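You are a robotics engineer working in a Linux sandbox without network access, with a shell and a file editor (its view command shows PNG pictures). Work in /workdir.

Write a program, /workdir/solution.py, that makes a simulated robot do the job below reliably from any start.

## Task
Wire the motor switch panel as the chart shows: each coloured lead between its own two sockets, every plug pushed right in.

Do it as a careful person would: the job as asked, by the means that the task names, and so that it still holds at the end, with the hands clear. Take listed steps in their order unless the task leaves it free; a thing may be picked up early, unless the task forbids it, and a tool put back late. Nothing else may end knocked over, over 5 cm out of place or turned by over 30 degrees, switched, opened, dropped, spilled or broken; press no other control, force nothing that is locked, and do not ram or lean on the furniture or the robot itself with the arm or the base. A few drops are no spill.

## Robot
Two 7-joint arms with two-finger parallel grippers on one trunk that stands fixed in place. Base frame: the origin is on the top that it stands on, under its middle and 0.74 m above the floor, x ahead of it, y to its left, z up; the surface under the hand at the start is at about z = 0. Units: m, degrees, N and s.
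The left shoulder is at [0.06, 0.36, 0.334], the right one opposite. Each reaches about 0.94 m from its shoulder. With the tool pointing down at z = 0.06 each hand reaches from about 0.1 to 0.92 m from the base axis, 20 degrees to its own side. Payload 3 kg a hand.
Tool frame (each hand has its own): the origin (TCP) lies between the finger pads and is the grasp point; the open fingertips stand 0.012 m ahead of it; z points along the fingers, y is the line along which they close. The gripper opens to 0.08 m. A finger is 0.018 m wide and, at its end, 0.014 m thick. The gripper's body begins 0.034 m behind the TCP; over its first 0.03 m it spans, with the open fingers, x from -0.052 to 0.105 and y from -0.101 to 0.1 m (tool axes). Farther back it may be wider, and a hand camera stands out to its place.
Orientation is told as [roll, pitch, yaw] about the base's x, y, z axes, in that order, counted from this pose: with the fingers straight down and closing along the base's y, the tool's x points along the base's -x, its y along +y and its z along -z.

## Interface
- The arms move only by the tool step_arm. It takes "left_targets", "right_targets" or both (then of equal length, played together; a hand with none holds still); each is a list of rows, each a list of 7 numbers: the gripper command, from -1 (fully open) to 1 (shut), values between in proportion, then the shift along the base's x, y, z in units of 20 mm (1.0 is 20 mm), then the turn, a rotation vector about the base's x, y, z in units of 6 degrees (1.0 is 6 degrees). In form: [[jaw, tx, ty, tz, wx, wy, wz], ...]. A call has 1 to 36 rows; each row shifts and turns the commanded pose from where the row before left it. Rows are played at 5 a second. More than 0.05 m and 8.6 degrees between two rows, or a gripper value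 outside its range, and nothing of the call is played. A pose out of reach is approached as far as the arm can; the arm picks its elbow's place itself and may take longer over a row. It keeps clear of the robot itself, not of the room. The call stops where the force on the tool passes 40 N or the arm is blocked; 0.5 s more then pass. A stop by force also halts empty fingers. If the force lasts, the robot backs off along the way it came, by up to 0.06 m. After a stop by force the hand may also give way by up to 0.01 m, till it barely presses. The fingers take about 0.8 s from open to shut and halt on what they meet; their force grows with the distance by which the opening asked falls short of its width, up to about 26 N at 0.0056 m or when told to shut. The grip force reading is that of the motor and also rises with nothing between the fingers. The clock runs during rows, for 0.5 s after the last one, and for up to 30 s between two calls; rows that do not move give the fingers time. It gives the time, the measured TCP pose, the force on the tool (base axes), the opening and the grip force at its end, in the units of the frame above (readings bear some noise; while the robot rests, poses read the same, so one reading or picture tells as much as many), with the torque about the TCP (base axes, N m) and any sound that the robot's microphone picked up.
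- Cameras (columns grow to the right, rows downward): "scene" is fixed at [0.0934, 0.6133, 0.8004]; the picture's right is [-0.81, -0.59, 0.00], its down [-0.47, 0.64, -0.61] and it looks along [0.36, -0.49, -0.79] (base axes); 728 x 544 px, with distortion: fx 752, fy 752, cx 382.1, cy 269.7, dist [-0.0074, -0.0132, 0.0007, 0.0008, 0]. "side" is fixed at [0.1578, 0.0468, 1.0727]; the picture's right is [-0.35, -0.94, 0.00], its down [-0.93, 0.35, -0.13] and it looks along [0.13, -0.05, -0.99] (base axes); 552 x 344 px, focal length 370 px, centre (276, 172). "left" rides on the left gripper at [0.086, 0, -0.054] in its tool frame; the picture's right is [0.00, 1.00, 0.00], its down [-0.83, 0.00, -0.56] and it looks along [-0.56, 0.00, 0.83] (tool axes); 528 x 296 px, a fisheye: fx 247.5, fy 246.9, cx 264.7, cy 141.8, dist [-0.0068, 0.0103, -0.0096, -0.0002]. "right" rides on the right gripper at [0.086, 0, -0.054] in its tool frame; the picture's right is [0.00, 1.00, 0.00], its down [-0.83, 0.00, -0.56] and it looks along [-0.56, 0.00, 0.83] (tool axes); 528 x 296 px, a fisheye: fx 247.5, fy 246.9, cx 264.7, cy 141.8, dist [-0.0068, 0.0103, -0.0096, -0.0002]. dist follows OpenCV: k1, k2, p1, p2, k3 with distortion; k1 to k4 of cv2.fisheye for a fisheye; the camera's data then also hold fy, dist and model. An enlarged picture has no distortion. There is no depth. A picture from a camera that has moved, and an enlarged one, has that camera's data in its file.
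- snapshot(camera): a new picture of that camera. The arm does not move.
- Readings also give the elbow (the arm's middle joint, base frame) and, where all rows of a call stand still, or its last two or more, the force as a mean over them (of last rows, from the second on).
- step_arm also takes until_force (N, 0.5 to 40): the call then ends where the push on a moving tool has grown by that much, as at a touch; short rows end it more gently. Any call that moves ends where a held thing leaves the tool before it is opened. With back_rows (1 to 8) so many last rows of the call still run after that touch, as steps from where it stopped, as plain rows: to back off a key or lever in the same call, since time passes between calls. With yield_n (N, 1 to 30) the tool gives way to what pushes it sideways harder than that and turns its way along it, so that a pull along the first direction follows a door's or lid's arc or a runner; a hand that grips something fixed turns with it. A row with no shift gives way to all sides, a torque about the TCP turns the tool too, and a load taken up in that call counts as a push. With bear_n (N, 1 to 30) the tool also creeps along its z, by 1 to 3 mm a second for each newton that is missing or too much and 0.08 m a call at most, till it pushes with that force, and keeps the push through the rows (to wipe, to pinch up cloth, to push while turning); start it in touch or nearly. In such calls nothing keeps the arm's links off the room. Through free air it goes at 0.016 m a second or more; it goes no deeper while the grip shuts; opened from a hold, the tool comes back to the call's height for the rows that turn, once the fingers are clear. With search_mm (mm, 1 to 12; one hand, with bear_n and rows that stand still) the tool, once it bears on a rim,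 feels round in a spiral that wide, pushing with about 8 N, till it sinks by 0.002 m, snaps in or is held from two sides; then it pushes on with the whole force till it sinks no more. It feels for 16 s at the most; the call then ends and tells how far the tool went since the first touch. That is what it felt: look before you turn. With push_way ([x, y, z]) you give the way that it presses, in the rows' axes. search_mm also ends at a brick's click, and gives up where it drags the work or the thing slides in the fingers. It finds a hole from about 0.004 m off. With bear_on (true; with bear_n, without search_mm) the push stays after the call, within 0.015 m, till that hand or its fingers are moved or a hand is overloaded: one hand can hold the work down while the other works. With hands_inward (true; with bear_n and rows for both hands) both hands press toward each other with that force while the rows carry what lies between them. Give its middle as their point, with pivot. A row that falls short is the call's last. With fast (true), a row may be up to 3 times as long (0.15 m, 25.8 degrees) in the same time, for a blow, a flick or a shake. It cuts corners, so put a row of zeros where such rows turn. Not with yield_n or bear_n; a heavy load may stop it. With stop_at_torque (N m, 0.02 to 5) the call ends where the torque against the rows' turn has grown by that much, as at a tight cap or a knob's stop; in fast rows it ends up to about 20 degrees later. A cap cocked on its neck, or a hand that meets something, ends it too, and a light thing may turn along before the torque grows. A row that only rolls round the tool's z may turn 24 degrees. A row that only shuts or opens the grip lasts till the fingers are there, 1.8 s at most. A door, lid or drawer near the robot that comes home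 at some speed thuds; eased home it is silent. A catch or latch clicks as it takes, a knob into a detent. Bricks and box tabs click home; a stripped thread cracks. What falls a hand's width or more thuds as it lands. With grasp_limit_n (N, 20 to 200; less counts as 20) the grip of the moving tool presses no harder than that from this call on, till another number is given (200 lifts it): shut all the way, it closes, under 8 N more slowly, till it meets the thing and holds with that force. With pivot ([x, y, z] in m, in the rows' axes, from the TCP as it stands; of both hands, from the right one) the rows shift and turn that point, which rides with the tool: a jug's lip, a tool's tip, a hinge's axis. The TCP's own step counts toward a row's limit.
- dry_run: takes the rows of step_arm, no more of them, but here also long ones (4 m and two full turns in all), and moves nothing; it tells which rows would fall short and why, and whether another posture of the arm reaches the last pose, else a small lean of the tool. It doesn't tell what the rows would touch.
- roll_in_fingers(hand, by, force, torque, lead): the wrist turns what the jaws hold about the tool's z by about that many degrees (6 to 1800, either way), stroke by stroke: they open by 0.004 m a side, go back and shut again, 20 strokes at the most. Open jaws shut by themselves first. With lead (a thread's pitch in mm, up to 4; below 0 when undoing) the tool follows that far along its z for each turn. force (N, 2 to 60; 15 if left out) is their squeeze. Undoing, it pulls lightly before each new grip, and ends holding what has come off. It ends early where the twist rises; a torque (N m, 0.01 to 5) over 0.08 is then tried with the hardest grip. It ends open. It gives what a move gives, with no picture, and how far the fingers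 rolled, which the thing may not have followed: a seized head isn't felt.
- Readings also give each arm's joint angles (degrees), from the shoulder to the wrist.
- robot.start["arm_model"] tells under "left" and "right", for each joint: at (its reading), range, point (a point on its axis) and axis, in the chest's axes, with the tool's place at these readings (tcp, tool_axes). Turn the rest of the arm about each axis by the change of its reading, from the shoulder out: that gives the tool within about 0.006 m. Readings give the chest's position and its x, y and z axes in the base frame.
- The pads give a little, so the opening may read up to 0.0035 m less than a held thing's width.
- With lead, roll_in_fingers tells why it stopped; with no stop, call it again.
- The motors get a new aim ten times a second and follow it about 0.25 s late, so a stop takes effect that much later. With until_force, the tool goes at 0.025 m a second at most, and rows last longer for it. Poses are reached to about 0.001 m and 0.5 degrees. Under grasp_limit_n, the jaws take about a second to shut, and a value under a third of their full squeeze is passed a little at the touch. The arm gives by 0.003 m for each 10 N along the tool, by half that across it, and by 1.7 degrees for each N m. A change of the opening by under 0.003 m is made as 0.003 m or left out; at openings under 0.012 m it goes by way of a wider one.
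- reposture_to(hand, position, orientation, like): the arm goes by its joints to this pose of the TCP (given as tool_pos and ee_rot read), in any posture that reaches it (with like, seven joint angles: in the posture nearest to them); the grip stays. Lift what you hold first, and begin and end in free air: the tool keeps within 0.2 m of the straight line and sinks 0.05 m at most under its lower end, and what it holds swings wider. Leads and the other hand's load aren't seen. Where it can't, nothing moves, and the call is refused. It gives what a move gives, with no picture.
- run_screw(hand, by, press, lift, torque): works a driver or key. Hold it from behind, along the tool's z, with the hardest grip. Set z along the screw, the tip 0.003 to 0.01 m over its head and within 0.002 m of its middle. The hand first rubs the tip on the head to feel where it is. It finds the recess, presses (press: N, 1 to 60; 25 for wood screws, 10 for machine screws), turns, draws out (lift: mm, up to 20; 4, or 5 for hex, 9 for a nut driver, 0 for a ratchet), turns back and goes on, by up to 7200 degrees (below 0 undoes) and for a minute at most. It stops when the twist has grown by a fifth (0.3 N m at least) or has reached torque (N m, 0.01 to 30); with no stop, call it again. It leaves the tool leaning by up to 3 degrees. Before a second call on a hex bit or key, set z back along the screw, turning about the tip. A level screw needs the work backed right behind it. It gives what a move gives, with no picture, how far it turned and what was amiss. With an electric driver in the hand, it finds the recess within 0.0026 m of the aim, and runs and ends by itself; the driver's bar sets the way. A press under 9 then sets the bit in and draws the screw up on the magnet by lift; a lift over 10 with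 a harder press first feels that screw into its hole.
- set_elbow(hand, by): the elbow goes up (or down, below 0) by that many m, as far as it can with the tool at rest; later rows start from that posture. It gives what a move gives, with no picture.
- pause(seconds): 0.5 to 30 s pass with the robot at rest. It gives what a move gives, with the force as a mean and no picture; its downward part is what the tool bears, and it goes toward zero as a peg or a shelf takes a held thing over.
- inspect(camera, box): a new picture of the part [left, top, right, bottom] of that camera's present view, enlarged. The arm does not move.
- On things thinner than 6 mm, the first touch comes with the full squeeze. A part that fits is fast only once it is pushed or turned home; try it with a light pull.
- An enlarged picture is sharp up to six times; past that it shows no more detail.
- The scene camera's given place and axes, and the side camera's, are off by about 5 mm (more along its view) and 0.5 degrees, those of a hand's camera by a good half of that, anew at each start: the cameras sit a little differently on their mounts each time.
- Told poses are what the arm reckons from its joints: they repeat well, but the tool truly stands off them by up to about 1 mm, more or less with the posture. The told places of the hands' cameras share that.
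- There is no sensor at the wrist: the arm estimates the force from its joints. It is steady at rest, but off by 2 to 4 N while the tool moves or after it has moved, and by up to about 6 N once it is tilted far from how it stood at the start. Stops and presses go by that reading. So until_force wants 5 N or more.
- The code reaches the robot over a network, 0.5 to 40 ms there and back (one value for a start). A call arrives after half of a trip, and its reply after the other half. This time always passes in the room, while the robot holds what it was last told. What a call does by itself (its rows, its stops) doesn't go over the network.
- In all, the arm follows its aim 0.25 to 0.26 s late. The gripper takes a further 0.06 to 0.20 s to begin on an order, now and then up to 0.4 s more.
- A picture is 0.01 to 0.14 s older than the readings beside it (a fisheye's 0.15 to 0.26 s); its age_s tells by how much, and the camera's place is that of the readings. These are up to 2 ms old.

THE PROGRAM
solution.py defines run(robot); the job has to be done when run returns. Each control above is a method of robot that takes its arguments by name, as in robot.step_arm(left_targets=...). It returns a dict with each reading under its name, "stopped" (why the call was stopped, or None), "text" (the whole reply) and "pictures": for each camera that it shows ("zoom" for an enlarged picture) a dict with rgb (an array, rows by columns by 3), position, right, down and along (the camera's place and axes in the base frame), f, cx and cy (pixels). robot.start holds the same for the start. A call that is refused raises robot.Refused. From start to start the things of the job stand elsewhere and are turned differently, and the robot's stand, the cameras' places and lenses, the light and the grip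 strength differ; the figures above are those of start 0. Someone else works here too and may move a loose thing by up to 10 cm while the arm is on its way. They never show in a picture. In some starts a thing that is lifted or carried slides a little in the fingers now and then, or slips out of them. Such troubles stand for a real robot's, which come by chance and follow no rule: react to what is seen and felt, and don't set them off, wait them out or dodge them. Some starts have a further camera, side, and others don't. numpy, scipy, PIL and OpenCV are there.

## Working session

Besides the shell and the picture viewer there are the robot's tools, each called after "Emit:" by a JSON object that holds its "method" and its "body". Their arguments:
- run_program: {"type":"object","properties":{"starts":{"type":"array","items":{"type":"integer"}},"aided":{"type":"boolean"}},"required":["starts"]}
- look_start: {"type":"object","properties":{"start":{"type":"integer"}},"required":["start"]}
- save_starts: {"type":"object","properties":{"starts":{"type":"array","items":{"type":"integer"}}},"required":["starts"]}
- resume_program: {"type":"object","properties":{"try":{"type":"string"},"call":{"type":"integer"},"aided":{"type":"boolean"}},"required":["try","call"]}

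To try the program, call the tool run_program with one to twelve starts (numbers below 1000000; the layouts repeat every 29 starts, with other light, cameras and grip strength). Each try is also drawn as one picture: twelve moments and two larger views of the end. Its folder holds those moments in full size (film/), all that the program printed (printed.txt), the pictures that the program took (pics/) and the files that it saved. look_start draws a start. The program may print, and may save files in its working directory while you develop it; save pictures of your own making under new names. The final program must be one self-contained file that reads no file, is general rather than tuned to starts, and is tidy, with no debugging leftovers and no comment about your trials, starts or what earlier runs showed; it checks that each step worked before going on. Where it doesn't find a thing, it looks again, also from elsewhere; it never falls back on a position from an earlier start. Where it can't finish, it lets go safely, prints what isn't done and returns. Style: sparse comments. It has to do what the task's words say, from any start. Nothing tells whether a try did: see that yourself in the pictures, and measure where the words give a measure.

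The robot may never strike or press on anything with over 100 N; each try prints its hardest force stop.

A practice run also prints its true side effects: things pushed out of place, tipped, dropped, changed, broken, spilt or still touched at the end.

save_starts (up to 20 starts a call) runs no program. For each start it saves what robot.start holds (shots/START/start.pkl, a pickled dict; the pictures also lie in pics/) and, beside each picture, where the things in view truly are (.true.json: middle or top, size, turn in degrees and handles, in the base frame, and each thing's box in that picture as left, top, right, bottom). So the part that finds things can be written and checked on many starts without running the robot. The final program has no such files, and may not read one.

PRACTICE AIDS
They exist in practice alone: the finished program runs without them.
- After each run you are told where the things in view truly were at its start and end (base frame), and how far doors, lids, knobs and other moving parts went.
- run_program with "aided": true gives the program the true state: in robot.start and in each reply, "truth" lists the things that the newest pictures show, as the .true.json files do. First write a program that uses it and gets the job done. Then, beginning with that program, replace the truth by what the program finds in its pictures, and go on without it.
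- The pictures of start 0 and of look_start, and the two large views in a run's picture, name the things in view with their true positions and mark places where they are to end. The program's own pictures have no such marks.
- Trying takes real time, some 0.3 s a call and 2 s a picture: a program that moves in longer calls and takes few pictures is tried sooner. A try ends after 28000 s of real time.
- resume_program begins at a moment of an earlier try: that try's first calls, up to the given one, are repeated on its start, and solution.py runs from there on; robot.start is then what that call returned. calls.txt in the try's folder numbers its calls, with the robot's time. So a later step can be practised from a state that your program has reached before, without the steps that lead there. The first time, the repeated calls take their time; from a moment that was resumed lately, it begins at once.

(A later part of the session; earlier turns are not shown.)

```bash
cd /workdir; cat src/g_arms.py src/i_job.py
```

```text
def wrist_spans(hand, poses):
    """Distances of the wrist from the arm's own shoulder, and from the other shoulder's axis."""
    yaw, pitch = poses[..., 3], poses[..., 4]
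    tool = -np.stack([np.sin(pitch) * np.cos(yaw), np.sin(pitch) * np.sin(yaw), np.cos(pitch)], -1)
    own, far = (poses[..., :3] - 0.207 * tool - SHOULDER * [1, side * SIDES[hand], 1] for side in (1, -1))
    return (np.hypot((own * tool).sum(-1), np.linalg.norm(np.cross(own, tool), axis=-1) - 0.088),
            np.linalg.norm(far[..., :2], axis=-1))


def strain(hand, path):
    """Zero in the middle of the arm's reach, 3 at its limits, infinite past them."""
    poses = np.linspace(path[:-1], path[1:], 5)
    spans, gaps = wrist_spans(hand, poses)
    excess = max(0.0, (0.28 - spans.min()) / 0.055, (spans.max() - 0.65) / 0.05, (0.245 - gaps.min()) / 0.04)
    twist = np.maximum(0.42 - spans, 0) * (3 + 14 * np.maximum(np.abs(poses[..., 3]) - 0.5, 0))
    return 2 * excess ** 2 + twist.max() if excess < 1.25 else np.inf


def eased(hand, pose):
    """The pose, leant just enough to be well within the arm's reach."""
    leant = pose + np.outer(np.outer(np.arange(0, 0.56, 0.05), [1, -1]), [0, 0, 0, 0, 1])
    leant = leant[np.abs(leant[:, 4]) <= max(0.36, abs(pose[4]))]
    spans, gaps = wrist_spans(hand, leant)
    return leant[np.argmin(np.maximum(np.abs(spans - 0.47), 0.22) + np.maximum(0.24 - gaps, 0))]


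class Arms:
    """Moves the hands through poses (x, y, z, yaw, pitch) and takes their pictures."""

    def __init__(self, robot):
        self.robot, self.state, self.sounds = robot, robot.start, set()
        self.opening = dict.fromkeys(HANDS, 0.08)
        self.mount = dict.fromkeys(HANDS, np.zeros((2, 3)))
        self.aim, self.aim_axes = dict.fromkeys(HANDS, np.zeros(5)), {}
        for hand in HANDS:
            self.take_up(hand)

    def frame(self, hand):
        roll, pitch, yaw = np.radians(self.state[hand + "_ee_rot"])
        return np.array(self.state[hand + "_tool_pos"]), attitude(yaw, pitch, roll)

    def width(self, hand):
        return self.state[hand + "_gripper_width"]

    def force(self, hand):
        return np.array(self.state[hand + "_force"])

    def lag(self, hand):
        """From where the hand is to where it is aimed."""
        return self.aim[hand][:3] - self.frame(hand)[0]

    def shifted(self, hand, shift):
        return self.aim[hand] + np.r_[shift, 0, 0]

    def take_up(self, hand):
        """Makes the measured pose the one that the next rows start from."""
        position, self.aim_axes[hand] = self.frame(hand)
        _, pitch, yaw = np.radians(self.state[hand + "_ee_rot"])
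        self.aim[hand] = np.r_[position, self.aim[hand][3] + wrap(yaw - self.aim[hand][3]), pitch]

    def rows(self, paths, step, turn, settle=0, smooth=1):
        """Rows for step_arm. smooth spreads each change of speed over that many rows."""
        tracks = {}
        for hand, path in paths.items():
            poses, jaw = [self.aim[hand]], 1 - self.opening[hand] / 0.04
            for goal in path:
                change = goal - poses[-1]
                count = int(max(np.linalg.norm(change[:3]) / step, np.linalg.norm(change[3:]) / turn)) + 1
                poses += list(np.linspace(poses[-1], goal, count + 1)[1:])
            poses = np.pad(poses, ((smooth - 1, smooth - 1), (0, 0)), "edge")
            poses = np.lib.stride_tricks.sliding_window_view(poses, smooth, 0).mean(-1)
            axes = [self.aim_axes[hand]] + [attitude(*pose[3:]) for pose in poses[1:]]
            spins = [Rotation.from_matrix(b @ a.T).as_rotvec(degrees=True) for a, b in zip(axes, axes[1:])]
            tracks[hand] = [np.r_[jaw, shift[:3] / 0.02, spin / 6].tolist()
                            for shift, spin in zip(np.diff(poses, axis=0), spins)], [jaw] + [0.0] * 6
        length = max(len(track) for track, _ in tracks.values()) + settle
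        return {hand + "_targets": track + [rest] * (length - len(track)) for hand, (track, rest) in tracks.items()}

    def can_reach(self, paths):
        try:
            return "every row is in reach" in self.robot.dry_run(**self.rows(paths, 0.2, 1.0))["text"]
        except self.robot.Refused:
            return False

    def order(self, control, **arguments):
        """Calls a control that moves the arms; returns why it was refused or cut short, or None."""
        try:
            self.state = control(**arguments)
        except self.robot.Refused as refusal:
            return str(refusal)
        self.sounds.update(sound for sound in ("snap", "pop") if sound in str(self.state.get("heard")))
        return self.state["stopped"] or ("out of reach" if "out of reach" in self.state["text"] else None)

    def play(self, paths, step=0.045, settle=0, smooth=1, **options):
        """Returns why the motion was stopped, or None."""
        rows = self.rows(paths, step, 0.11, settle, smooth)
        for start in range(0, max(map(len, rows.values())), 36):
            part = {key: track[start:start + 36] for key, track in rows.items()}
            stopped = self.order(self.robot.step_arm, **part, **options)
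            if stopped:
                for hand in paths:
                    self.take_up(hand)
                return stopped
        for hand, path in paths.items():
            if len(path):
                self.aim[hand], self.aim_axes[hand] = path[-1], attitude(*path[-1][3:])
        return None

    def move(self, paths, **options):
        """A motion that is to meet nothing on its way."""
        stopped = self.play(paths, **options)
        astray = {hand: path[-1:] for hand, path in paths.items()
                  if np.linalg.norm(self.lag(hand)) > 0.004 and np.linalg.norm(self.force(hand)) < 9}
        for hand in astray:
            self.take_up(hand)
        if astray:
            stopped = self.play(astray, settle=2)
        if stopped:
            raise Trouble(f"a motion was stopped: {stopped}")
        if max(np.linalg.norm(self.lag(hand)) for hand in paths) > 0.008:
            raise Trouble("a hand fell short")

    def is_twisted(self, hand):
        joints = self.state[hand + "_joint angles"]
        return max(abs(joints[2]), abs(joints[4])) > 45

    def reposture(self, hand, pose):
        """Goes to the pose in an easy posture; only in free air."""
        self.order(self.robot.reposture_to, hand=hand, position=pose[:3].tolist(),
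                   orientation=np.degrees([0, pose[4], wrap(pose[3])]).tolist(), like=EASY_POSTURE)
        self.aim[hand] = pose
        self.take_up(hand)

    def grip(self, hand, opening):
        self.opening[hand] = opening
        self.play({hand: []}, settle=1)

    def view(self, hand, box=None):
        if box is None:
            picture = self.robot.snapshot(camera=hand)["pictures"][hand]
        else:
            picture = self.robot.inspect(camera=hand, box=box)["pictures"]["zoom"]
        return View(picture, *self.mount[hand] @ self.frame(hand)[1].T)

    def fingers(self, hand):
        return finger_solids(*self.frame(hand), self.width(hand))


class Job:
    def __init__(self, robot):
        self.arms = Arms(robot)
        self.panel, self.planner = None, None
        self.table, self.proud = {}, {}
        self.move, self.carrying = None, None

    def calibrate(self):
        arms, best = self.arms, dict.fromkeys(HANDS, (0.0,))
        for x, pitch in ((0.37, 0.25), (0.40, 0.55), (0.34, 0.0)):
            arms.play({hand: [np.array([x, side * 0.24, 0.27, 0, pitch])] for hand, side in SIDES.items()}, settle=2)
            for hand in HANDS:
                view = arms.view(hand)
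                *error, quality = mount_error(view, *arms.frame(hand))
                best[hand] = max(best[hand], (quality, error), key=first)
                self.table[hand] = table_colour(view)
            if min(map(first, best.values())) > 0.5:
                arms.mount = {hand: np.array(best[hand][1]) for hand in HANDS}
                return
        raise Trouble("the hand cameras could not be calibrated")

    def locate_panel(self):
        views = []
        for x, y in ((0.35, 0.0), (0.35, 0.14), (0.35, -0.14), (0.42, 0.0)):
            self.arms.play({hand: [eased(hand, np.array([x, y + side * 0.19, 0.17, 0, -0.14]))]
                            for hand, side in SIDES.items()}, settle=2)
            views += [self.arms.view(hand) for hand in HANDS]
            self.panel = find_panel(views)
            if self.panel:
                return
        raise Trouble("the panel's sockets were not found")

    def locate_chart(self):
        self.arms.opening = dict.fromkeys(HANDS, OPENING)
        for hand, u, v, z in (("right", -0.02, -0.06, 0.27), ("left", -0.02, 0.08, 0.27), ("right", 0.0, -0.2, 0.3),
                              ("left", 0.0, 0.2, 0.3), ("right", -0.08, 0.0, 0.32)):
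            self.arms.play({hand: [self.panel.pose(u, v, z, -0.55)], other(hand): [aside(other(hand))]}, settle=2)
            wiring = read_chart(self.arms.view(hand), self.panel)
            if wiring:
                self.planner = Planner(self.panel, wiring)
                return
        raise Trouble("the chart could not be read")

    def look(self, hands, solids):
        hidden = solids + [solid for hand in hands for solid in self.arms.fingers(hand)]
        return Survey(self.panel, [self.arms.view(hand) for hand in hands], hidden)

    def unwind(self, hand):
        """Gets an arm that is stuck at the end of its joints up into free air and into an easy posture."""
        arms = self.arms
        for pitch in (0.3, 0.0, -0.3):
            u, v, z = self.panel.local(arms.aim[hand][:3])
            if z < 0.27:
                arms.play({hand: [np.r_[self.panel.place([min(u, -0.07), v, 0.3]), arms.aim[hand][3], pitch]]})
        if arms.aim[hand][2] > 0.17 and arms.is_twisted(hand):
            arms.reposture(hand, np.array([0.36, SIDES[hand] * 0.3, 0.35, 0.0, 0.0]))

    def rise_to(self, poses):
        """Takes both hands straight up out of the leads, then to these poses."""
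        arms, paths = self.arms, {}
        for hand, pose in poses.items():
            heights = [z for z in (0.09, 0.15) if z > arms.aim[hand][2] + 0.01]
            paths[hand] = [eased(hand, arms.shifted(hand, (z - arms.aim[hand][2]) * UP)) for z in heights] + [pose]
        try:
            arms.move(paths, settle=2)
        except Trouble:
            for hand in HANDS:
                self.unwind(hand)
            arms.move({hand: [pose] for hand, pose in poses.items()}, settle=2)

    def survey(self, attempt):
        """Looks down on the whole table with both hands; later attempts stand elsewhere."""
        du, spread, z = ((0, 0.25, 0.30), (0.07, 0.36, 0.30), (-0.02, 0.17, 0.34))[attempt % 3]
        u = max(-0.07, 0.35 - self.panel.origin[0]) + du
        self.rise_to({hand: self.panel.pose(u, side * spread, z, 0.42) for hand, side in SIDES.items()})
        survey = self.look(HANDS, fixed_solids(self.panel, self.planner.filled))
        for hand in filter(self.arms.is_twisted, HANDS):
            self.arms.reposture(hand, self.arms.aim[hand])
        return survey

    def audit(self):
        """Sees from close above which plugs are in their sockets, and which of them stand proud."""
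        arms, panel, planner = self.arms, self.panel, self.planner
        self.rise_to({hand: panel.pose(0.03, side * 0.17, 0.2, 0.42) for hand, side in SIDES.items()})
        survey, self.proud = self.look(HANDS, []), {}
        for hand, view, maps in zip(HANDS, survey.views, survey.maps):
            depths = {}
            for colour, socket in ((c, s) for c in COLOURS for s in planner.wiring[c] if SIDES[hand] * SOCKETS[s] > 0):
                plug, score = find_seated_plug(view, maps[colour], panel, SOCKETS[socket])
                planner.filled.pop(socket, None)
                if score > 0.4:
                    planner.filled[socket] = colour
                    corner = np.clip(view.project(plug[:3]) - [48, 30], 0, np.array(view.rgb.shape[1::-1]) - [96, 72])
                    zoom = arms.view(hand, np.r_[corner, corner + [96, 72]].astype(int).tolist())
                    depths[socket] = panel.local(fit_seated_plug(zoom, plug)[:3])[0] + TIP
                NOTE('seat', socket=socket, score=score, rough=plug, depth=depths.get(socket))
            self.proud.update(shortfalls(depths))
        arms.sounds.clear()

    def first_in_reach(self, options):
        """The cheapest of these moves that the arms can do, or None."""
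        graspable, refusals = {}, 0
        for cost, move in sorted((option for option in options if option[0] < np.inf), key=first):
            to_grasp, to_goal = self.planner.route(move)
            idle, key = {other(move.hand): [aside(other(move.hand))]}, (move.hand, *to_grasp[-2])
            if graspable.get(key) is False:
                continue
            if self.arms.can_reach({move.hand: to_grasp + to_goal, **idle}):
                NOTE('plan', colour=move.colour, park=move.socket is None, hand=move.hand, plug=move.hold.pose, grasp=move.grasp, goal=move.goal, socket=move.socket, kind=move.hold.kind, side=move.hold.side, cost=cost, run_in=move.hold.run_in)
                return move
            if key not in graspable:
                graspable[key] = self.arms.can_reach({move.hand: to_grasp + to_goal[:4], **idle})
            refusals += 1
            if refusals > 100:
                break
        return None

    def choose(self, survey, attempt):
        """The next move. Other leads get their turn once attempts keep failing."""
        for colour, park in self.planner.agenda(survey)[:1 + attempt // 2]:
            move = self.first_in_reach(self.planner.moves(survey, colour, park))
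            if move:
                return move
        raise Trouble("no lead is in sight and in reach")

    def approach(self, move):
        self.move = move
        self.arms.move({move.hand: approach_path(move), other(move.hand): [aside(other(move.hand))]}, settle=2)

    def look_closer(self, move):
        """The move again, planned from right above what is to be gripped."""
        near, known = self.look([move.hand], fixed_solids(self.panel, self.planner.filled)), move.hold.pose
        poses = near.plugs(move.colour) if move.hold.kind == "plug" else near.cable_spots(move.colour)
        poses = [p for p in poses if np.linalg.norm(p[:2] - known[:2]) < 0.02 and abs(wrap(p[3] - known[3])) < 0.6]
        if not poses:
            raise Trouble(f"the {move.colour} lead is no longer where it was")
        hold = move.hold._replace(pose=min(poses, key=lambda p: np.linalg.norm(p[:2] - known[:2])))
        ways = self.planner.ways(move.colour, hold, move.goals, [move.hand])
        better = self.first_in_reach(way for way in ways if abs(way[1].grasp[3] - move.grasp[3]) < 2)
        if not better:
            raise Trouble(f"there is no room for the hand at the {move.colour} lead")
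        return better

    def pick(self, move):
        """Takes hold of the lead; returns the plug's middle and direction in tool axes."""
        arms, hand, grasp = self.arms, move.hand, move.grasp
        arms.opening[hand] = opening_for(wrap(grasp[3] - move.hold.pose[3]))
        down = landing(move.hold, grasp)
        arms.move({hand: [eased(hand, down + [0, 0, z, 0, 0]) for z in (0.07, 0.048)]}, step=0.025)
        down += np.r_[arms.lag(hand), 0, 0]
        arms.play({hand: [down + [0, 0, 0.015, 0, 0], down]}, step=0.005, until_force=10)
        if move.hold.run_in and arms.frame(hand)[0][2] < grasp[2] + 0.003:
            slide = move.hold.run_in * unit(move.hold.pose[3]) + 0.001 * UP
            arms.play({hand: [arms.shifted(hand, 0.001 * UP), arms.shifted(hand, slide)]}, step=0.005, until_force=10)
        miss = arms.frame(hand)[0] - grasp[:3]
        if miss[2] > 0.003 or np.linalg.norm(miss[:2]) > 0.005:
            raise Trouble(f"the fingers met something beside the {move.colour} lead")
        arms.grip(hand, 0.0)
        self.check_grip(move)
        position, axes = arms.frame(hand)
        return [1, 0, 1] * (np.array([move.hold.pose[:3] - position, unit(grasp[3])]) @ axes)

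    def check_grip(self, move):
        low, high = (0.0015, 0.008) if move.hold.kind == "cable" else (0.009, 0.013)
        if not low < self.arms.width(move.hand) < high:
            raise Trouble(f"the {move.colour} lead is not between the pads")

    def push(self, hand, distance, **options):
        """Aims the hand that far toward the panel from where it is; the arm's give turns the excess into force."""
        shift = (distance - self.arms.lag(hand) @ self.panel.inward) * self.panel.inward
        self.arms.play({hand: [self.arms.shifted(hand, shift)]}, step=0.004, **options)

    def line_up(self, move, held):
        """Measures plug and ring in one picture and brings the pin before the hole; returns its tip in tool axes."""
        arms, panel, hand = self.arms, self.panel, move.hand
        view = arms.view(hand, HELD_BOX)
        position, axes = arms.frame(hand)
        direction = axes @ held[1]
        plug, quality = fit_held_plug(view, np.r_[position + axes @ held[0], np.arctan2(direction[1], direction[0]),
                                                  np.arcsin(direction[2])])
        ring, clarity = fit_ring(view, goldness(view, self.table[hand]), panel, SOCKETS[move.socket])
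        NOTE('fit', hand=hand, colour=move.colour, socket=move.socket, plug=plug, quality=quality, ring=ring, clarity=clarity, held=held, frame=(position, axes))
        tip = (plug[:3] + TIP * plug_axis(plug) - position) @ axes

        def pose(depth, pitch):
            return np.r_[ring + depth * panel.inward - attitude(panel.yaw, pitch) @ tip, panel.yaw, pitch]

        level = arms.aim[hand][4] + plug[4]
        pitches = [p for p in level + np.linspace(-0.06, 0.06, 9) if self.planner.hand_is_clear(pose(TIP - FRONT, p))]
        if quality < 0.2 or clarity < 0.08 or not pitches:
            raise Trouble(f"the {move.colour} plug cannot be lined up with its socket")
        arms.move({hand: [pose(-0.004, min(pitches, key=lambda p: abs(p - level)))]}, step=0.01, settle=1)
        position, axes = arms.frame(hand)
        error = ring - position - axes @ tip
        error -= (error @ panel.inward) * panel.inward
        if np.linalg.norm(error) > 0.0004:
            arms.move({hand: [arms.shifted(hand, error)]})
        return tip

    def push_home(self, hand, tip):
        """Pushes the pin in, feeling for the hole if need be; returns whether the plug snapped home."""
        arms = self.arms

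        def depth():
            position, axes = arms.frame(hand)
            return self.panel.local(position + axes @ tip)[0]

        arms.sounds.discard("snap")
        self.push(hand, 0.011 - depth(), settle=1, until_force=13)
        NOTE('enter', depth=depth())
        if depth() < 0.005:
            arms.play({hand: []}, settle=5, bear_n=14, search_mm=5, push_way=self.panel.inward.tolist())
            NOTE('search', depth=depth())
        for force in (21, 25, 34):
            if depth() < 0.005 or "snap" in arms.sounds:
                break
            if force == 25 and depth() > 0.008:
                # A plug that is askew in the grip jams; let go, it lines up with its socket.
                self.push(hand, -0.0005)
                arms.grip(hand, OPENING)
                arms.grip(hand, 0.0)
            self.push(hand, max(TIP - FRONT - depth(), 0) + force / STIFFNESS, settle=1, until_force=33)
            NOTE('push', depth=depth(), snapped="snap" in arms.sounds)
        home = "snap" in arms.sounds
        self.push(hand, -0.0005 if home else -0.008 - depth())
        return home

    def insert(self, move, held):
        for _ in range(2):
            self.check_grip(move)
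            if self.push_home(move.hand, self.line_up(move, held)):
                self.planner.filled[move.socket] = move.colour
                return
            self.arms.move({move.hand: [move.goal]}, step=0.01, settle=2)
        raise Trouble(f"the {move.colour} plug did not go home")

    def let_go(self, hand):
        self.carrying = None
        self.arms.grip(hand, max(self.arms.opening[hand], OPENING))
        self.arms.play({hand: [self.arms.shifted(hand, 0.035 * UP)]}, step=0.018)

    def carry_out(self, move):
        arms, planner, hand = self.arms, self.planner, move.hand
        self.approach(move)
        if move.hold.kind != "seated":
            move = self.move = self.look_closer(move)
        held = self.pick(move)
        self.carrying = hand
        planner.tries[move.colour, move.hold.kind] += 1
        planner.tries[move.colour, "park"] += move.socket is None
        if move.hold.kind == "seated":
            planner.tries[move.hold.source, "seated"] += 1
            del planner.filled[move.hold.source]
            self.push(hand, -0.035)
            self.check_grip(move)
            arms.sounds.clear()
        *lift, last = planner.carry_legs(move, arms.aim[hand])
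        for leg in lift:
            if move.hold.kind == "plug":
                planner.hung_by[move.colour] = move.hold.side
            # Gentle changes of speed and the still rows keep the hanging lead from swinging.
            arms.move({hand: leg}, step=0.04, settle=10, smooth=5)
            self.check_grip(move)
        arms.move({hand: last}, step=0.025, settle=0 if move.socket is None else 2)
        if move.socket is None:
            self.check_grip(move)
            arms.play({hand: [move.goal]}, step=0.005, until_force=6)
        else:
            self.insert(move, held)
        self.let_go(hand)

    def press_again(self, socket):
        """Grips a plug that stands proud and pushes it the rest of the way."""
        planner, gap = self.planner, self.proud[socket]
        planner.tries[socket, "press"] += 1
        hold = planner.seated_hold(socket, TIP - FRONT - gap)
        move = self.first_in_reach(planner.ways(planner.filled[socket], hold, [Goal(0, -TIP, SOCKETS[socket], socket)]))
        if not move:
            raise Trouble(f"the {planner.filled[socket]} plug that stands proud is out of reach")
        self.approach(move)
        self.pick(move)
        self.push(move.hand, gap + 26 / STIFFNESS, settle=2, until_force=36)
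        self.push(move.hand, -0.0005)
        self.let_go(move.hand)

    def recover(self):
        """Sets down whatever is carried, in front of the panel, and opens the hands."""
        arms, hand = self.arms, self.carrying
        if hand and arms.width(hand) > 0.0015:
            u, v, z = self.panel.local(arms.aim[hand][:3])
            for spot in product((min(u, -0.11), -0.075), (v, v - 0.06, v + 0.06, 0.0)):
                path = [eased(hand, self.panel.pose(*at, arms.aim[hand][4]))
                        for at in ((spot[0], v, z), (*spot, max(z, 0.085)), (*spot, 0.05))]
                if arms.can_reach({hand: path}):
                    arms.play({hand: path}, step=0.025)
                    arms.play({hand: [arms.shifted(hand, -0.032 * UP)]}, step=0.005, until_force=6)
                    break
        for hand in HANDS:
            if arms.opening[hand] == 0:
                self.let_go(hand)

    def is_wired(self):
        return len(self.planner.filled) == len(SOCKETS)

    def advance(self, failures):
        """Does the next step; returns whether there is nothing left to do."""
        if self.is_wired() or failures % 3 == 2 or "pop" in self.arms.sounds:
            self.audit()
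            for socket in self.proud:
                if self.planner.tries[socket, "press"] < 3:
                    self.press_again(socket)
                    return False
            if self.is_wired():
                return True
        self.carry_out(self.choose(self.survey(failures), failures))
        return False

    def work(self):
        self.calibrate()
        self.locate_panel()
        self.locate_chart()
        failures = 0
        for _ in range(90):
            self.move = None
            try:
                if self.advance(failures):
                    return
                failures = 0
            except Trouble as trouble:
                print("Trying again:", trouble)
                NOTE('trouble', text=str(trouble))
                self.planner.misses += [self.move] if self.move else []
                self.recover()
                failures += 1
                if failures > 11:
                    break
        raise Trouble("too many attempts failed")

    def withdraw(self):
        for hand in HANDS:
            self.arms.play({hand: [self.arms.shifted(hand, max(0.3 - self.arms.aim[hand][2], 0) * UP)]})

    def left_undone(self):
        if self.planner is None:
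            return ["no lead is wired"]
        return ([f"the {colour} lead is not wired" for colour in COLOURS if self.planner.free_sockets(colour)]
                + [f"a {self.planner.filled.get(socket)} plug may not be right in" for socket in self.proud])


def run(robot):
    job = Job(robot)
    try:
        job.work()
    except Trouble as trouble:
        print("Giving up:", trouble)
    job.withdraw()
    undone = job.left_undone()
    print("Not done: " + "; ".join(undone) if undone else "All six leads are wired and every plug is right in.")
```

```bash
cd /workdir; cat src/h_plan.py src/f_survey.py
```

```text
# kind tells what is gripped: a loose "plug", the "cable", or a plug that is "seated" in the socket source.
# The rest of the lead lies to that side of it. The fingers come down run_in behind it and slide up to it.
Hold = namedtuple("Hold", "kind pose side source run_in", defaults=(0, None, 0.0))
# A place in the panel's frame for what is gripped: before a socket, or on the table if socket is None.
Goal = namedtuple("Goal", "cost u v socket")
Move = namedtuple("Move", "hand colour hold goals grasp goal socket")

# The hand's pitch, how far it grips behind the usual place, and the cost of doing so.
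STANCES = ((0.0, 0.0, 0.0), (-0.13, 0.0, 0.4), (-0.25, 0.0, 0.8), (-0.25, 0.003, 1.8), (-0.32, 0.003, 3.0),
           (-0.3, 0.009, 2.0), (-0.42, 0.009, 3.0), (0.2, 0.0, 1.5), (0.38, 0.0, 2.5), (0.55, 0.0, 4.0))

# How a hanging lead is laid down: the hand's places (u, v toward the lead's side, z) from the goal's foot.
LAY_DOWN = ((0.05, 0.025, 0.23), (0.0, 0.0, 0.17), (-0.033, -0.007, 0.115), (-0.058, 0.0, 0.06))


def grasp_pose(plug, pitch, back=0.0):
    rise = GRIP_Z - BARREL + 0.007 * abs(pitch)
    return np.r_[plug[:3] + (GRIP_AT - back + rise * np.tan(pitch)) * unit(plug[3]) + rise * UP, plug[3], pitch]


def opening_for(skew):
    return OPENING - 2 * BARREL + (2 * BARREL + 0.018 * abs(np.sin(skew))) / np.cos(skew)


def approach_path(move):
    """Down to where the hand's camera looks closely at what is to be gripped."""
    x, y, _ = move.grasp[:3] - 0.01 * unit(move.grasp[3])
    return [eased(move.hand, np.array([x, y, z, move.grasp[3], max(move.grasp[4], 0)])) for z in (0.185, 0.105)]


def landing(hold, grasp):
    return grasp - np.r_[hold.run_in * unit(hold.pose[3]), 0, 0]


def likeness(move, miss):
    """Cost of repeating parts of a move that went wrong."""
    same_hand = move.hand == miss.hand
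    cost = 1.5 * (same_hand and move.socket is not None and move.socket == miss.socket)
    if np.linalg.norm(move.hold.pose[:3] - miss.hold.pose[:3]) < 0.01:
        cost += 1.5 + same_hand * (1 + (move.grasp[4] == miss.grasp[4])) + 3 * (move.hold.run_in == miss.hold.run_in)
    return cost


def aside(hand):
    return np.array([0.32, SIDES[hand] * 0.64, CARRY_Z, 0.0, 0.0])


class Planner:
    """Decides which lead to take next, by what, with which hand, and where to."""

    def __init__(self, panel, wiring):
        self.panel, self.wiring = panel, wiring
        self.order = sorted(COLOURS, key=lambda c: (not self.is_long(c), np.abs(self.span(c)).max()))
        self.filled = {}
        self.tries = Counter()
        self.misses = []
        # A cable keeps a kink behind the plug that it hung from, and lies down best if that one is taken again.
        self.hung_by = {}

    def free_sockets(self, colour):
        return [socket for socket in self.wiring[colour] if socket not in self.filled]

    def span(self, colour):
        return SOCKETS[self.wiring[colour]][::-1]

    def is_long(self, colour):
        return np.ptp(self.span(colour)) > 0.2

    def lane_cost(self, colour, v):
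        """How much a plug laid down at v would come to lie on other leads that are wired by then."""
        earlier = {socket: c for c in self.order[:self.order.index(colour)] for socket in self.wiring[c]}
        gaps = [1.0]
        for socket, wired in {**earlier, **self.filled}.items():
            low, high = (SOCKETS[socket],) * 2 if self.is_long(wired) else self.span(wired)
            gaps += [max(low - v, v - high)] * (wired != colour)
        return np.clip((0.06 - min(gaps)) / 0.035, 0, 1)

    def blockers(self, survey, colour):
        """Loose leads where this one is to be laid, or on top of it."""
        low, high = self.span(colour)
        zone = survey.zone((-0.17, 0), (low - 0.035, high + 0.035))
        if not self.is_long(colour):
            lanes = [v + side * LEG_GAP for v in (low, high) for side in (-1, 1)]
            lane = min(lanes, key=lambda v: self.lane_cost(colour, v) + 0.2 * (not low < v < high))
            zone |= survey.zone((-0.2, 0), (min(low, lane) - 0.025, max(high, lane) + 0.025))
        loose = [c for c in COLOURS if c != colour and len(self.free_sockets(c)) == 2 and self.tries[c, "park"] < 4]
        return [c for c in loose if (survey.loose_lead(c) & zone).sum() > 12 or survey.cover(c, colour) > 1.0]

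    def agenda(self, survey):
        """Leads that could be taken now, the best first, and whether each only has to be put out of the way."""
        todo = [c for c in self.order if self.free_sockets(c)]
        ready = [c for c in todo if len(self.free_sockets(c)) == 1]
        for i, colour in enumerate(todo):
            low, high = self.span(colour)
            waits = any(self.is_long(c) or (self.span(c)[0] < high and self.span(c)[1] > low) for c in todo[:i])
            if colour not in ready and not waits and not self.blockers(survey, colour):
                ready.append(colour)
        blockers = self.blockers(survey, todo[0])
        order = sorted(blockers, key=lambda b: sum(survey.cover(c, b) for c in blockers if c != b))
        return [(c, False) for c in ready] + [(c, True) for c in order] + [(c, False) for c in todo if c not in ready]

    def hand_is_clear(self, pose):
        """Whether the gripper's body stays off the table, the panel and the plugs in it."""
        u, v, z = self.panel.local(pose[:3] + HAND_BODY @ attitude(*pose[3:]).T).T
        height = np.where((u > -0.003) & (u < PANEL_DEPTH) & (np.abs(v) < 0.3), 0.085, 0.016)
        height[(u > 0.025) & (u < PANEL_DEPTH) & (v > 0.015) & (v < 0.18)] = 0.099
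        height[(u > 0.025) & (u < PANEL_DEPTH) & (v > -0.3) & (v < -0.19)] = 0.132
        for socket in self.filled:
            height[(u > -0.031) & (u < -0.003) & (np.abs(v - SOCKETS[socket]) < 0.01)] = 0.057
        return bool((z > height).all())

    def fingers_are_clear(self, pose, opening):
        """Whether the fingertips come down past the panel's board and the stiff ends of the leads in it."""
        beside = opening / 2 + np.arange(-0.002, 0.018, 0.003)
        tips = lattice([-0.01, 0, 0.01], np.r_[beside, -beside], [0.012]).reshape(-1, 3)
        u, v, z = self.panel.local(pose[:3] + tips @ attitude(*pose[3:]).T).T
        board = (u > -0.014) & (np.abs(v) < PANEL_HALF + 0.003) & (z < 0.016)
        leads = (u > -0.055) & (np.abs(v[:, None] - SOCKETS[list(self.filled)]) < 0.003).any(1)
        return not ((board | leads) & (u < PANEL_DEPTH)).any()

    def crowding(self, survey, colour, kind, pose):
        """Cost of the other things that lie where the fingers are to come down."""
        spots = lattice(GRIP_AT + np.linspace(-0.011, 0.011, 12), np.arange(-0.025, 0.026, 0.002)).reshape(-1, 2)
        points = pose[:3] + spots @ [unit(pose[3]), unit(pose[3] + np.pi / 2)]
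        beside = np.abs(spots[:, 1]) > (0.012 if kind == "plug" else 0.008)
        ink = [survey.at(survey.ink[c] * survey.lead(c), points) * (c != colour or beside) for c in COLOURS]
        return np.max(ink, 0).sum() / 4

    def clear_grasp(self, hold, pitch, back):
        """A grasp with room for the hand, or None. Near the panel the hand stays squarer to it than the plug."""
        skew = wrap(hold.pose[3] - self.panel.yaw)
        for slack in np.sign(skew) * np.arange(0, min(abs(skew) + 0.25, 0.85), 0.1):
            grasp = grasp_pose(hold.pose, pitch, back) - [0, 0, 0, slack, 0]
            if all(self.fingers_are_clear(pose, opening_for(slack)) and self.hand_is_clear(pose)
                   for pose in (grasp, landing(hold, grasp))):
                return grasp
        return None

    def carry_legs(self, move, grasp):
        """Stretches from the grasp to the goal. A loose lead is lifted clear, touches down with its
        far plug and is drawn backwards, so that this plug comes to lie flat beside the held one."""
        def at(u, v, z):
            return eased(move.hand, self.panel.pose(u, v, z, grasp[4]))

        def above(z):
            back = np.clip(u0 + 0.05, 0, 0.03) * (abs(v0) < PANEL_HALF + 0.1) * min(z / 0.1, 1)
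            return eased(move.hand, np.r_[grasp[:2] - back * self.panel.inward[:2], max(z, grasp[2]), grasp[3:]])

        (u0, v0, _), (u1, v1, _) = self.panel.local(np.array([grasp[:3], move.goal[:3]]))
        last = [move.goal + [0, 0, 0.02 * (move.socket is None), 0, 0]]
        if self.is_long(move.colour) or (move.hold.kind == "plug" and len(self.free_sockets(move.colour)) == 1):
            us = np.linspace(min(u0, -0.065), min(u1, -0.065), 4)
            return [[above(0.05)] + [at(u, v, 0.085) for u, v in zip(us, np.linspace(v0, v1, 4))] + last]
        lay_down = [(u1 + u, v1 + v * move.hold.side, z) for u, v, z in LAY_DOWN]
        land, lane, _ = lay_down[0]
        lift = [above(0.06), above(0.13), above(0.2), at(max(u0, -0.07), v0, CARRY_Z)]
        transfer = [at(-0.03, v0, CARRY_Z)] * int(u0 > -0.03) + [at(-0.03, lane, CARRY_Z), at(land, lane, CARRY_Z)]
        return [lift + transfer, [at(*place) for place in lay_down] + last]

    def route(self, move):
        """The poses up to the grasp, and those after it."""
        return ([*approach_path(move), landing(move.hold, move.grasp), move.grasp],
                [*sum(self.carry_legs(move, move.grasp), []), move.goal])

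    def seated_hold(self, socket, depth=TIP - FRONT):
        return Hold("seated", self.panel.pose(depth - TIP, SOCKETS[socket], SOCKET_Z), source=socket)

    def plug_holds(self, survey, colour, plug):
        """Straight down on a plug, or, where it is hemmed in, down behind it."""
        def crowding(run_in):
            return self.crowding(survey, colour, "plug", plug - np.r_[run_in * unit(plug[3]), 0, 0])

        run_in = min((0.02, 0.035, 0.05), key=lambda length: crowding(length) + 30 * length)
        return [(crowding(0), Hold("plug", plug)),
                (3 + 0.3 * crowding(0) + crowding(run_in), Hold("plug", plug, run_in=run_in))]

    def holds(self, survey, colour):
        """Places to take a lead by, each with its cost."""
        free = self.free_sockets(colour)
        found = [hold for plug in survey.plugs(colour)[:len(free)] for hold in self.plug_holds(survey, colour, plug)]
        if len(free) == 2 or self.is_long(colour):
            spots = [(9 + 2 * self.tries[colour, "cable"] + self.crowding(survey, colour, "cable", pose),
                      Hold("cable", pose)) for pose in survey.cable_spots(colour)]
            found += sorted(spots, key=first)[:4]
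        else:
            found += [(14, self.seated_hold(socket)) for socket in self.wiring[colour] if socket in self.filled]
        lead = self.panel.place(survey.grid[survey.loose_lead(colour)])
        for cost, hold in found:
            across = np.clip((lead - hold.pose[:3]) @ unit(hold.pose[3] + np.pi / 2), -0.04, 0.04).sum()
            side = self.hung_by.get(colour, 1) if hold.kind == "seated" else 1 if across > 0 else -1
            cost += 2 * (len(free) == 2 and side == -self.hung_by.get(colour, 0))
            yield cost, hold._replace(pose=np.r_[hold.pose[:3], wrap(hold.pose[3]), 0], side=side)

    def wiring_cost(self, colour, side, hand):
        """Cost of plugging a lead in with that hand, if it lay handy."""
        hold = Hold("plug", self.panel.pose(-0.07, self.span(colour).mean(), BARREL), side)
        return min(map(first, self.ways(colour, hold, self.socket_goals(colour, hold), [hand])), default=np.inf)

    def parking_goals(self, survey, colour, side):
        """Free places beside the panel for a whole lead, from where it can be wired later."""
        free = np.maximum(survey.bare, ndimage.binary_dilation(survey.loose_lead(colour), iterations=3))
        wiring = {hand: min(self.wiring_cost(colour, s, hand) + 2 * (s != side) for s in (-1, 1)) for hand in HANDS}
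        goals, efforts = [], []
        for u, v, sign in product((-0.1, -0.04, 0.02, 0.08), np.arange(0.38, 0.66, 0.03), (-1, 1)):
            vs = (sign * v - side * 0.045, sign * v + side * 0.1)
            if 0.36 < np.abs(vs).min() and np.abs(vs).max() < survey.VS[-1]:
                litter = 1 - free[survey.zone((u - 0.18, u + 0.04), vs)].mean()
                path = [self.panel.pose(u - 0.04, sign * v, z) for z in (BARREL, 0.2)]
                efforts.append({hand: strain(hand, path) for hand in HANDS})
                later = min(min(wiring[hand] + efforts[-1][hand] for hand in HANDS), 12)
                goals.append(Goal(300 * litter + 2 * abs(u + 0.04) + later, u, sign * v, None))
        best = {goals[i] for hand, sign in product(HANDS, (-1, 1))
                for i in np.argsort([g.cost + e[hand] + 99 * (sign * g.v < 0) for g, e in zip(goals, efforts)])[:2]
                if goals[i].cost + efforts[i][hand] < 30}
        return sorted(best)

    def resting_goals(self, survey, colour, hold):
        """Places on the table. The long lead, and a lead with one plug in, are only drawn back from the panel."""
        u0, v0, _ = self.panel.local(hold.pose[:3])
        seated = [SOCKETS[socket] for socket in self.wiring[colour] if socket in self.filled]
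        if self.is_long(colour):
            return [Goal(0, min(u0 - 0.04, -0.13) if u0 > -0.17 else -0.11, v0, None)]
        if hold.kind == "seated" or not seated:
            if (colour, hold.side) not in survey.parking:
                survey.parking[colour, hold.side] = self.parking_goals(survey, colour, hold.side)
            return [goal._replace(cost=goal.cost + abs(goal.v - v0)) for goal in survey.parking[colour, hold.side]]
        goals = [Goal(self.crowding(survey, colour, "plug", self.panel.pose(u, v, BARREL)) / 2
                      + 15 * abs(v - v0) + 2 * self.lane_cost(colour, v), u, v, None)
                 for u, v in product((-0.072, -0.09), seated[0] + np.array([-0.07, -0.05, 0.05, 0.07]))]
        return sorted(goals, key=lambda goal: goal.cost)[:3]

    def socket_goals(self, colour, hold):
        v0 = self.panel.local(hold.pose[:3])[1]
        sockets = [s for s in self.wiring[colour] if s not in self.filled or s == hold.source]
        goals = []
        for socket in sockets:
            crossed = hold.side * (SOCKETS[sockets].mean() - SOCKETS[socket]) < 0
            if len(sockets) == 1:
                cost = 0
            elif self.is_long(colour):
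                cost = 20 * crossed + 25 * abs(SOCKETS[socket] - v0) * (abs(SOCKETS[socket] - v0) < 0.2)
            else:
                cost = 1.5 * crossed + 12 * self.lane_cost(colour, SOCKETS[socket] + hold.side * LEG_GAP)
            cost += 3 * self.tries[socket, "seated"]
            goals.append(Goal(cost, -TIP - STANDOFF, SOCKETS[socket], socket))
        return goals

    def ways(self, colour, hold, goals, hands=HANDS):
        """Moves from this hold to one of the goals that leave room for the hand, each with its cost."""
        for pitch, back, extra in STANCES:
            grasp = self.clear_grasp(hold, pitch, back)
            if grasp is None:
                continue
            extra += 5 * abs(grasp[3] - hold.pose[3])
            extra += not self.hand_is_clear(grasp + np.r_[0.004 * self.panel.inward, 0, 0])
            grasp[3] = wrap(grasp[3])
            for cost, u, v, socket in goals:
                if socket is None:
                    goal = end = grasp_pose(self.panel.pose(u, v, BARREL + 0.001), pitch, back)
                else:
                    goal = grasp_pose(self.panel.pose(u, v, SOCKET_Z - 0.008 + 0.022 * pitch), pitch, back)
                    end = grasp_pose(self.panel.pose(0.005 - FRONT, v, SOCKET_Z), pitch, back)
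                if (socket is not None and back > 0.005) or not self.hand_is_clear(end):
                    continue
                for hand, turns in product(hands, {0, -int(np.sign(grasp[3])) * int(abs(grasp[3]) > 1.5)}):
                    move = Move(hand, colour, hold, goals, grasp + [0, 0, 0, 2 * np.pi * turns, 0], goal, socket)
                    effort = strain(hand, sum(self.route(move), []) + [end]) + abs(turns)
                    effort += max(0.0, -SIDES[hand] * grasp[1], -SIDES[hand] * goal[1])
                    yield cost + extra + effort + sum(likeness(move, miss) for miss in self.misses), move

    def moves(self, survey, colour, park):
        """Ways to get on with this lead, each with its cost."""
        for base, hold in self.holds(survey, colour):
            goals = [] if park or hold.kind == "cable" else self.socket_goals(colour, hold)
            detour = 0 if park else 5 + 4 * self.tries[colour, "park"]
            goals += [goal._replace(cost=goal.cost + detour) for goal in self.resting_goals(survey, colour, hold)]
            yield from ((base + cost, move) for cost, move in self.ways(colour, hold, goals))


def box(xs, ys, zs):
    return lattice(*[np.linspace(a, b, 7) for a, b in (xs, ys, zs)]).reshape(-1, 3)


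# The gripper's body, the box at its front and its camera, in tool axes.
HAND_BODY = np.concatenate([lattice([-0.02, 0, 0.02], np.linspace(-0.1, 0.1, 21), [-0.034, -0.06]).reshape(-1, 3),
                            box((-0.052, -0.027), (-0.047, 0.047), (-0.044, -0.07)),
                            box((0.07, 0.09), (-0.025, 0.025), (-0.047, -0.08)),
                            box((0.09, 0.105), (-0.025, 0.025), (-0.06, -0.08))])


def shadow(view, solids):
    """Mask of the picture's parts that these clouds of points cover."""
    mask = np.zeros(view.rgb.shape[:2], np.uint8)
    for points in solids:
        points = points[(points - view.origin) @ view.axes[2] > 0.005]
        if len(points):
            cv2.fillConvexPoly(mask, cv2.convexHull(view.project(points).round().astype(np.int32)), 1)
    return mask > 0


class Survey:
    """What lies on the table, on a grid in the panel's frame."""
    STEP = 0.002
    US, VS = np.arange(-0.33, 0.15, STEP), np.arange(-0.68, 0.68, STEP)

    def __init__(self, panel, views, hidden):
        """hidden lists solids that are not to be taken for leads."""
        self.panel, self.views, self.maps = panel, views, []
        self.grid = lattice(self.US, self.VS, [0.004])[:, :, 0]
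        spots, ranges = panel.place(self.grid), []
        for view in views:
            unlit = ndimage.binary_opening(view.rgb.max(2) < 14, iterations=2)
            ignore = shadow(view, hidden) | ndimage.binary_dilation(unlit, iterations=5)
            seen = view.sample(1 - ignore.astype(np.float32), spots) > 0.5
            table = np.median(view.sample(view.rgb, spots[seen & (spots[..., 0] > 0.16)]), 0)
            self.maps.append(colour_maps(view, table, ignore))
            ranges.append(np.linalg.norm(spots - view.origin, axis=-1) + 10 * ~seen)
        self.source = np.argmin(ranges, 0)
        self.ink = {name: np.choose(self.source, [view.sample(maps[name], spots)
                                                  for view, maps in zip(views, self.maps)])
                    for name in self.maps[0]}
        self.bare = self.ink.pop("bare")
        self.on_table = (cv2.blur(self.bare, (27, 27)) > 0.3) & (spots[..., 0] > 0.125)
        self.on_table &= ~self.zone((0, 1), (-PANEL_HALF, PANEL_HALF))
        self.found, self.parking = {}, {}

    def at(self, layer, points):
        cells = (self.panel.local(points)[..., :2] - [self.US[0], self.VS[0]]) / self.STEP
        return ndimage.map_coordinates(layer, np.moveaxis(cells, -1, 0), order=1)

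    def zone(self, us, vs):
        u, v = self.grid[..., 0], self.grid[..., 1]
        return (u > min(us)) & (u < max(us)) & (v > min(vs)) & (v < max(vs))

    def lead(self, colour):
        """Mask of a lead, without specks and thin dark seams of the table."""
        mask = (self.ink[colour] > 0.5) & self.on_table
        labels, count = ndimage.label(mask, np.ones((3, 3)))
        body = cv2.blur(self.ink[colour], (3, 3)) > 0.55
        return np.r_[False, ndimage.sum(body, labels, np.arange(count) + 1) >= 12][labels]

    def plugs(self, colour):
        """Poses (x, y, z, yaw, rise) of a lead's loose plugs, the clearest first."""
        if colour not in self.found:
            plugs = self.found[colour] = []
            for _, pose in sorted(self.plug_candidates(colour), key=first, reverse=True):
                taken = [p[:3] + s * plug_axis(p) for p in plugs for s in np.arange(-0.04, 0.02, 0.004)]
                if all(np.linalg.norm(pose[:3] - 0.004 * plug_axis(pose) - t) > 0.009 for t in taken):
                    plugs.append(pose)
        return self.found[colour]

    def plug_candidates(self, colour):
        thick = cv2.GaussianBlur(self.ink[colour], (0, 0), 2.2) * self.on_table
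        for _ in range(7):
            cell = np.unravel_index(thick.argmax(), thick.shape)
            if thick[cell] < 0.45:
                break
            view, image = self.views[self.source[cell]], self.maps[self.source[cell]][colour]
            x, y, _ = spot = self.panel.place(self.grid[cell])
            margin = max(0.0013, 1.5 * np.linalg.norm(spot - view.origin) / view.focal[0])

            def fit(poses):
                return plug_score(view, image, poses, margin)

            pose, _ = search(fit, [x, y, BARREL, 0, 0], [0.012, 0.012, 0, np.pi, 0], [9, 9, 1, 29, 1], rounds=1)
            pose, score = search(fit, pose, [0.004, 0.004, 0, 0.2, 0], [9, 9, 1, 9, 1], rounds=2)
            if score > 0.55 and girth(view, image, pose) > 0.5:
                yield score, pose
            thick[np.linalg.norm(self.grid - self.grid[cell], axis=-1) < 0.013] = 0

    def loose_lead(self, colour):
        """Mask of a lead that lies on the table, without marks of its colour far from its plugs."""
        ends = [self.panel.local(pose[:3]) for pose in self.plugs(colour)[:2]]
        if len(ends) < 2:
            return self.lead(colour)
        return self.lead(colour) & (sum(np.linalg.norm(self.grid - end, axis=-1) for end in ends) < 0.4)

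    def cable_spots(self, colour):
        """Stretches of free cable behind the plugs, as poses of a plug that would be gripped there."""
        ink = self.ink[colour] * self.lead(colour)
        thick = cv2.GaussianBlur(ink, (0, 0), 2.2)
        ends, spots = self.panel.place(self.grid[thick > 0.85 * thick.max()]), self.panel.place(self.grid[ink > 0.7])
        if not len(spots):
            return []
        yaws = np.linspace(-np.pi, np.pi, 36, endpoint=False)
        along = np.array([unit(yaw) for yaw in yaws])[:, None]
        line = spots[:, None, None] + np.linspace(-0.012, 0.012, 7)[:, None] * along
        aside = 0.007 * np.cross(UP, along)
        ridge = (self.at(ink, line) - self.at(ink, line + aside) - self.at(ink, line - aside)).mean(-1)
        found = []
        for i in np.argsort(-ridge.max(1)):
            to_end = min(ends - spots[i], key=np.linalg.norm)
            yaw = yaws[np.argmax(ridge[i] + 0.01 * np.sign(along[:, 0] @ to_end))]
            middle = spots[i] - GRIP_AT * unit(yaw)
            if ridge[i].max() > 0.5 and 0.022 < np.linalg.norm(to_end) < 0.09:
                if all(np.linalg.norm(middle[:2] - pose[:2]) > 0.015 for pose in found):
                    found.append(np.r_[middle[:2], BARREL, yaw, 0])
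        return found

    def cover(self, upper, lower):
        """How clearly one lead lies across another: it interrupts the other's colour."""
        below, spanned = self.ink[lower], 0.0
        for angle in np.linspace(0, np.pi, 8, endpoint=False):
            shift = 3 * unit(angle)[:2]
            ends = [cv2.warpAffine(below, np.c_[np.eye(2), side * shift], below.shape[::-1]) for side in (-1, 1)]
            spanned = np.maximum(spanned, np.minimum(*ends))
        return float((np.maximum(spanned - below - 0.2, 0) * self.ink[upper] * self.loose_lead(upper)).sum())


def fixed_solids(panel, filled):
    """The panel and the plugs in it, as clouds of points."""
    solids = [box((-0.012, PANEL_DEPTH), (v, v + PANEL_HALF / 3), (0, 0.014))
              for v in np.linspace(-PANEL_HALF, PANEL_HALF, 6, endpoint=False)]
    solids += [box((-0.002, PANEL_DEPTH), (v, v + 0.1), (0, 0.085)) for v in np.arange(-0.3, 0.25, 0.1)]
    solids += [box((0.02, PANEL_DEPTH), (v, v + 0.1), (0.08, 0.1)) for v in np.arange(-0.2, 0.25, 0.1)]
    solids += [box((0.02, PANEL_DEPTH), (-0.3, -0.19), (0.08, 0.13))]
    solids += [box((-0.04, 0), (v - 0.009, v + 0.009), (0.041, 0.059)) for v in SOCKETS[list(filled)]]
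    return [panel.place(points) for points in solids]


def finger_solids(position, axes, opening):
    inner = opening / 2 - 0.002
    parts = [box((-0.011, 0.011), (side * inner, side * (inner + reach)), zs)
             for side in (-1, 1) for reach, zs in ((0.018, (-0.008, 0.012)), (0.031, (-0.035, -0.006)))]
    parts += [box((-0.02, 0.02), (y, y + 0.05), (-0.04, -0.03)) for y in (-0.1, -0.05, 0.0, 0.05)]
    return [position + points @ axes.T for points in parts]
```

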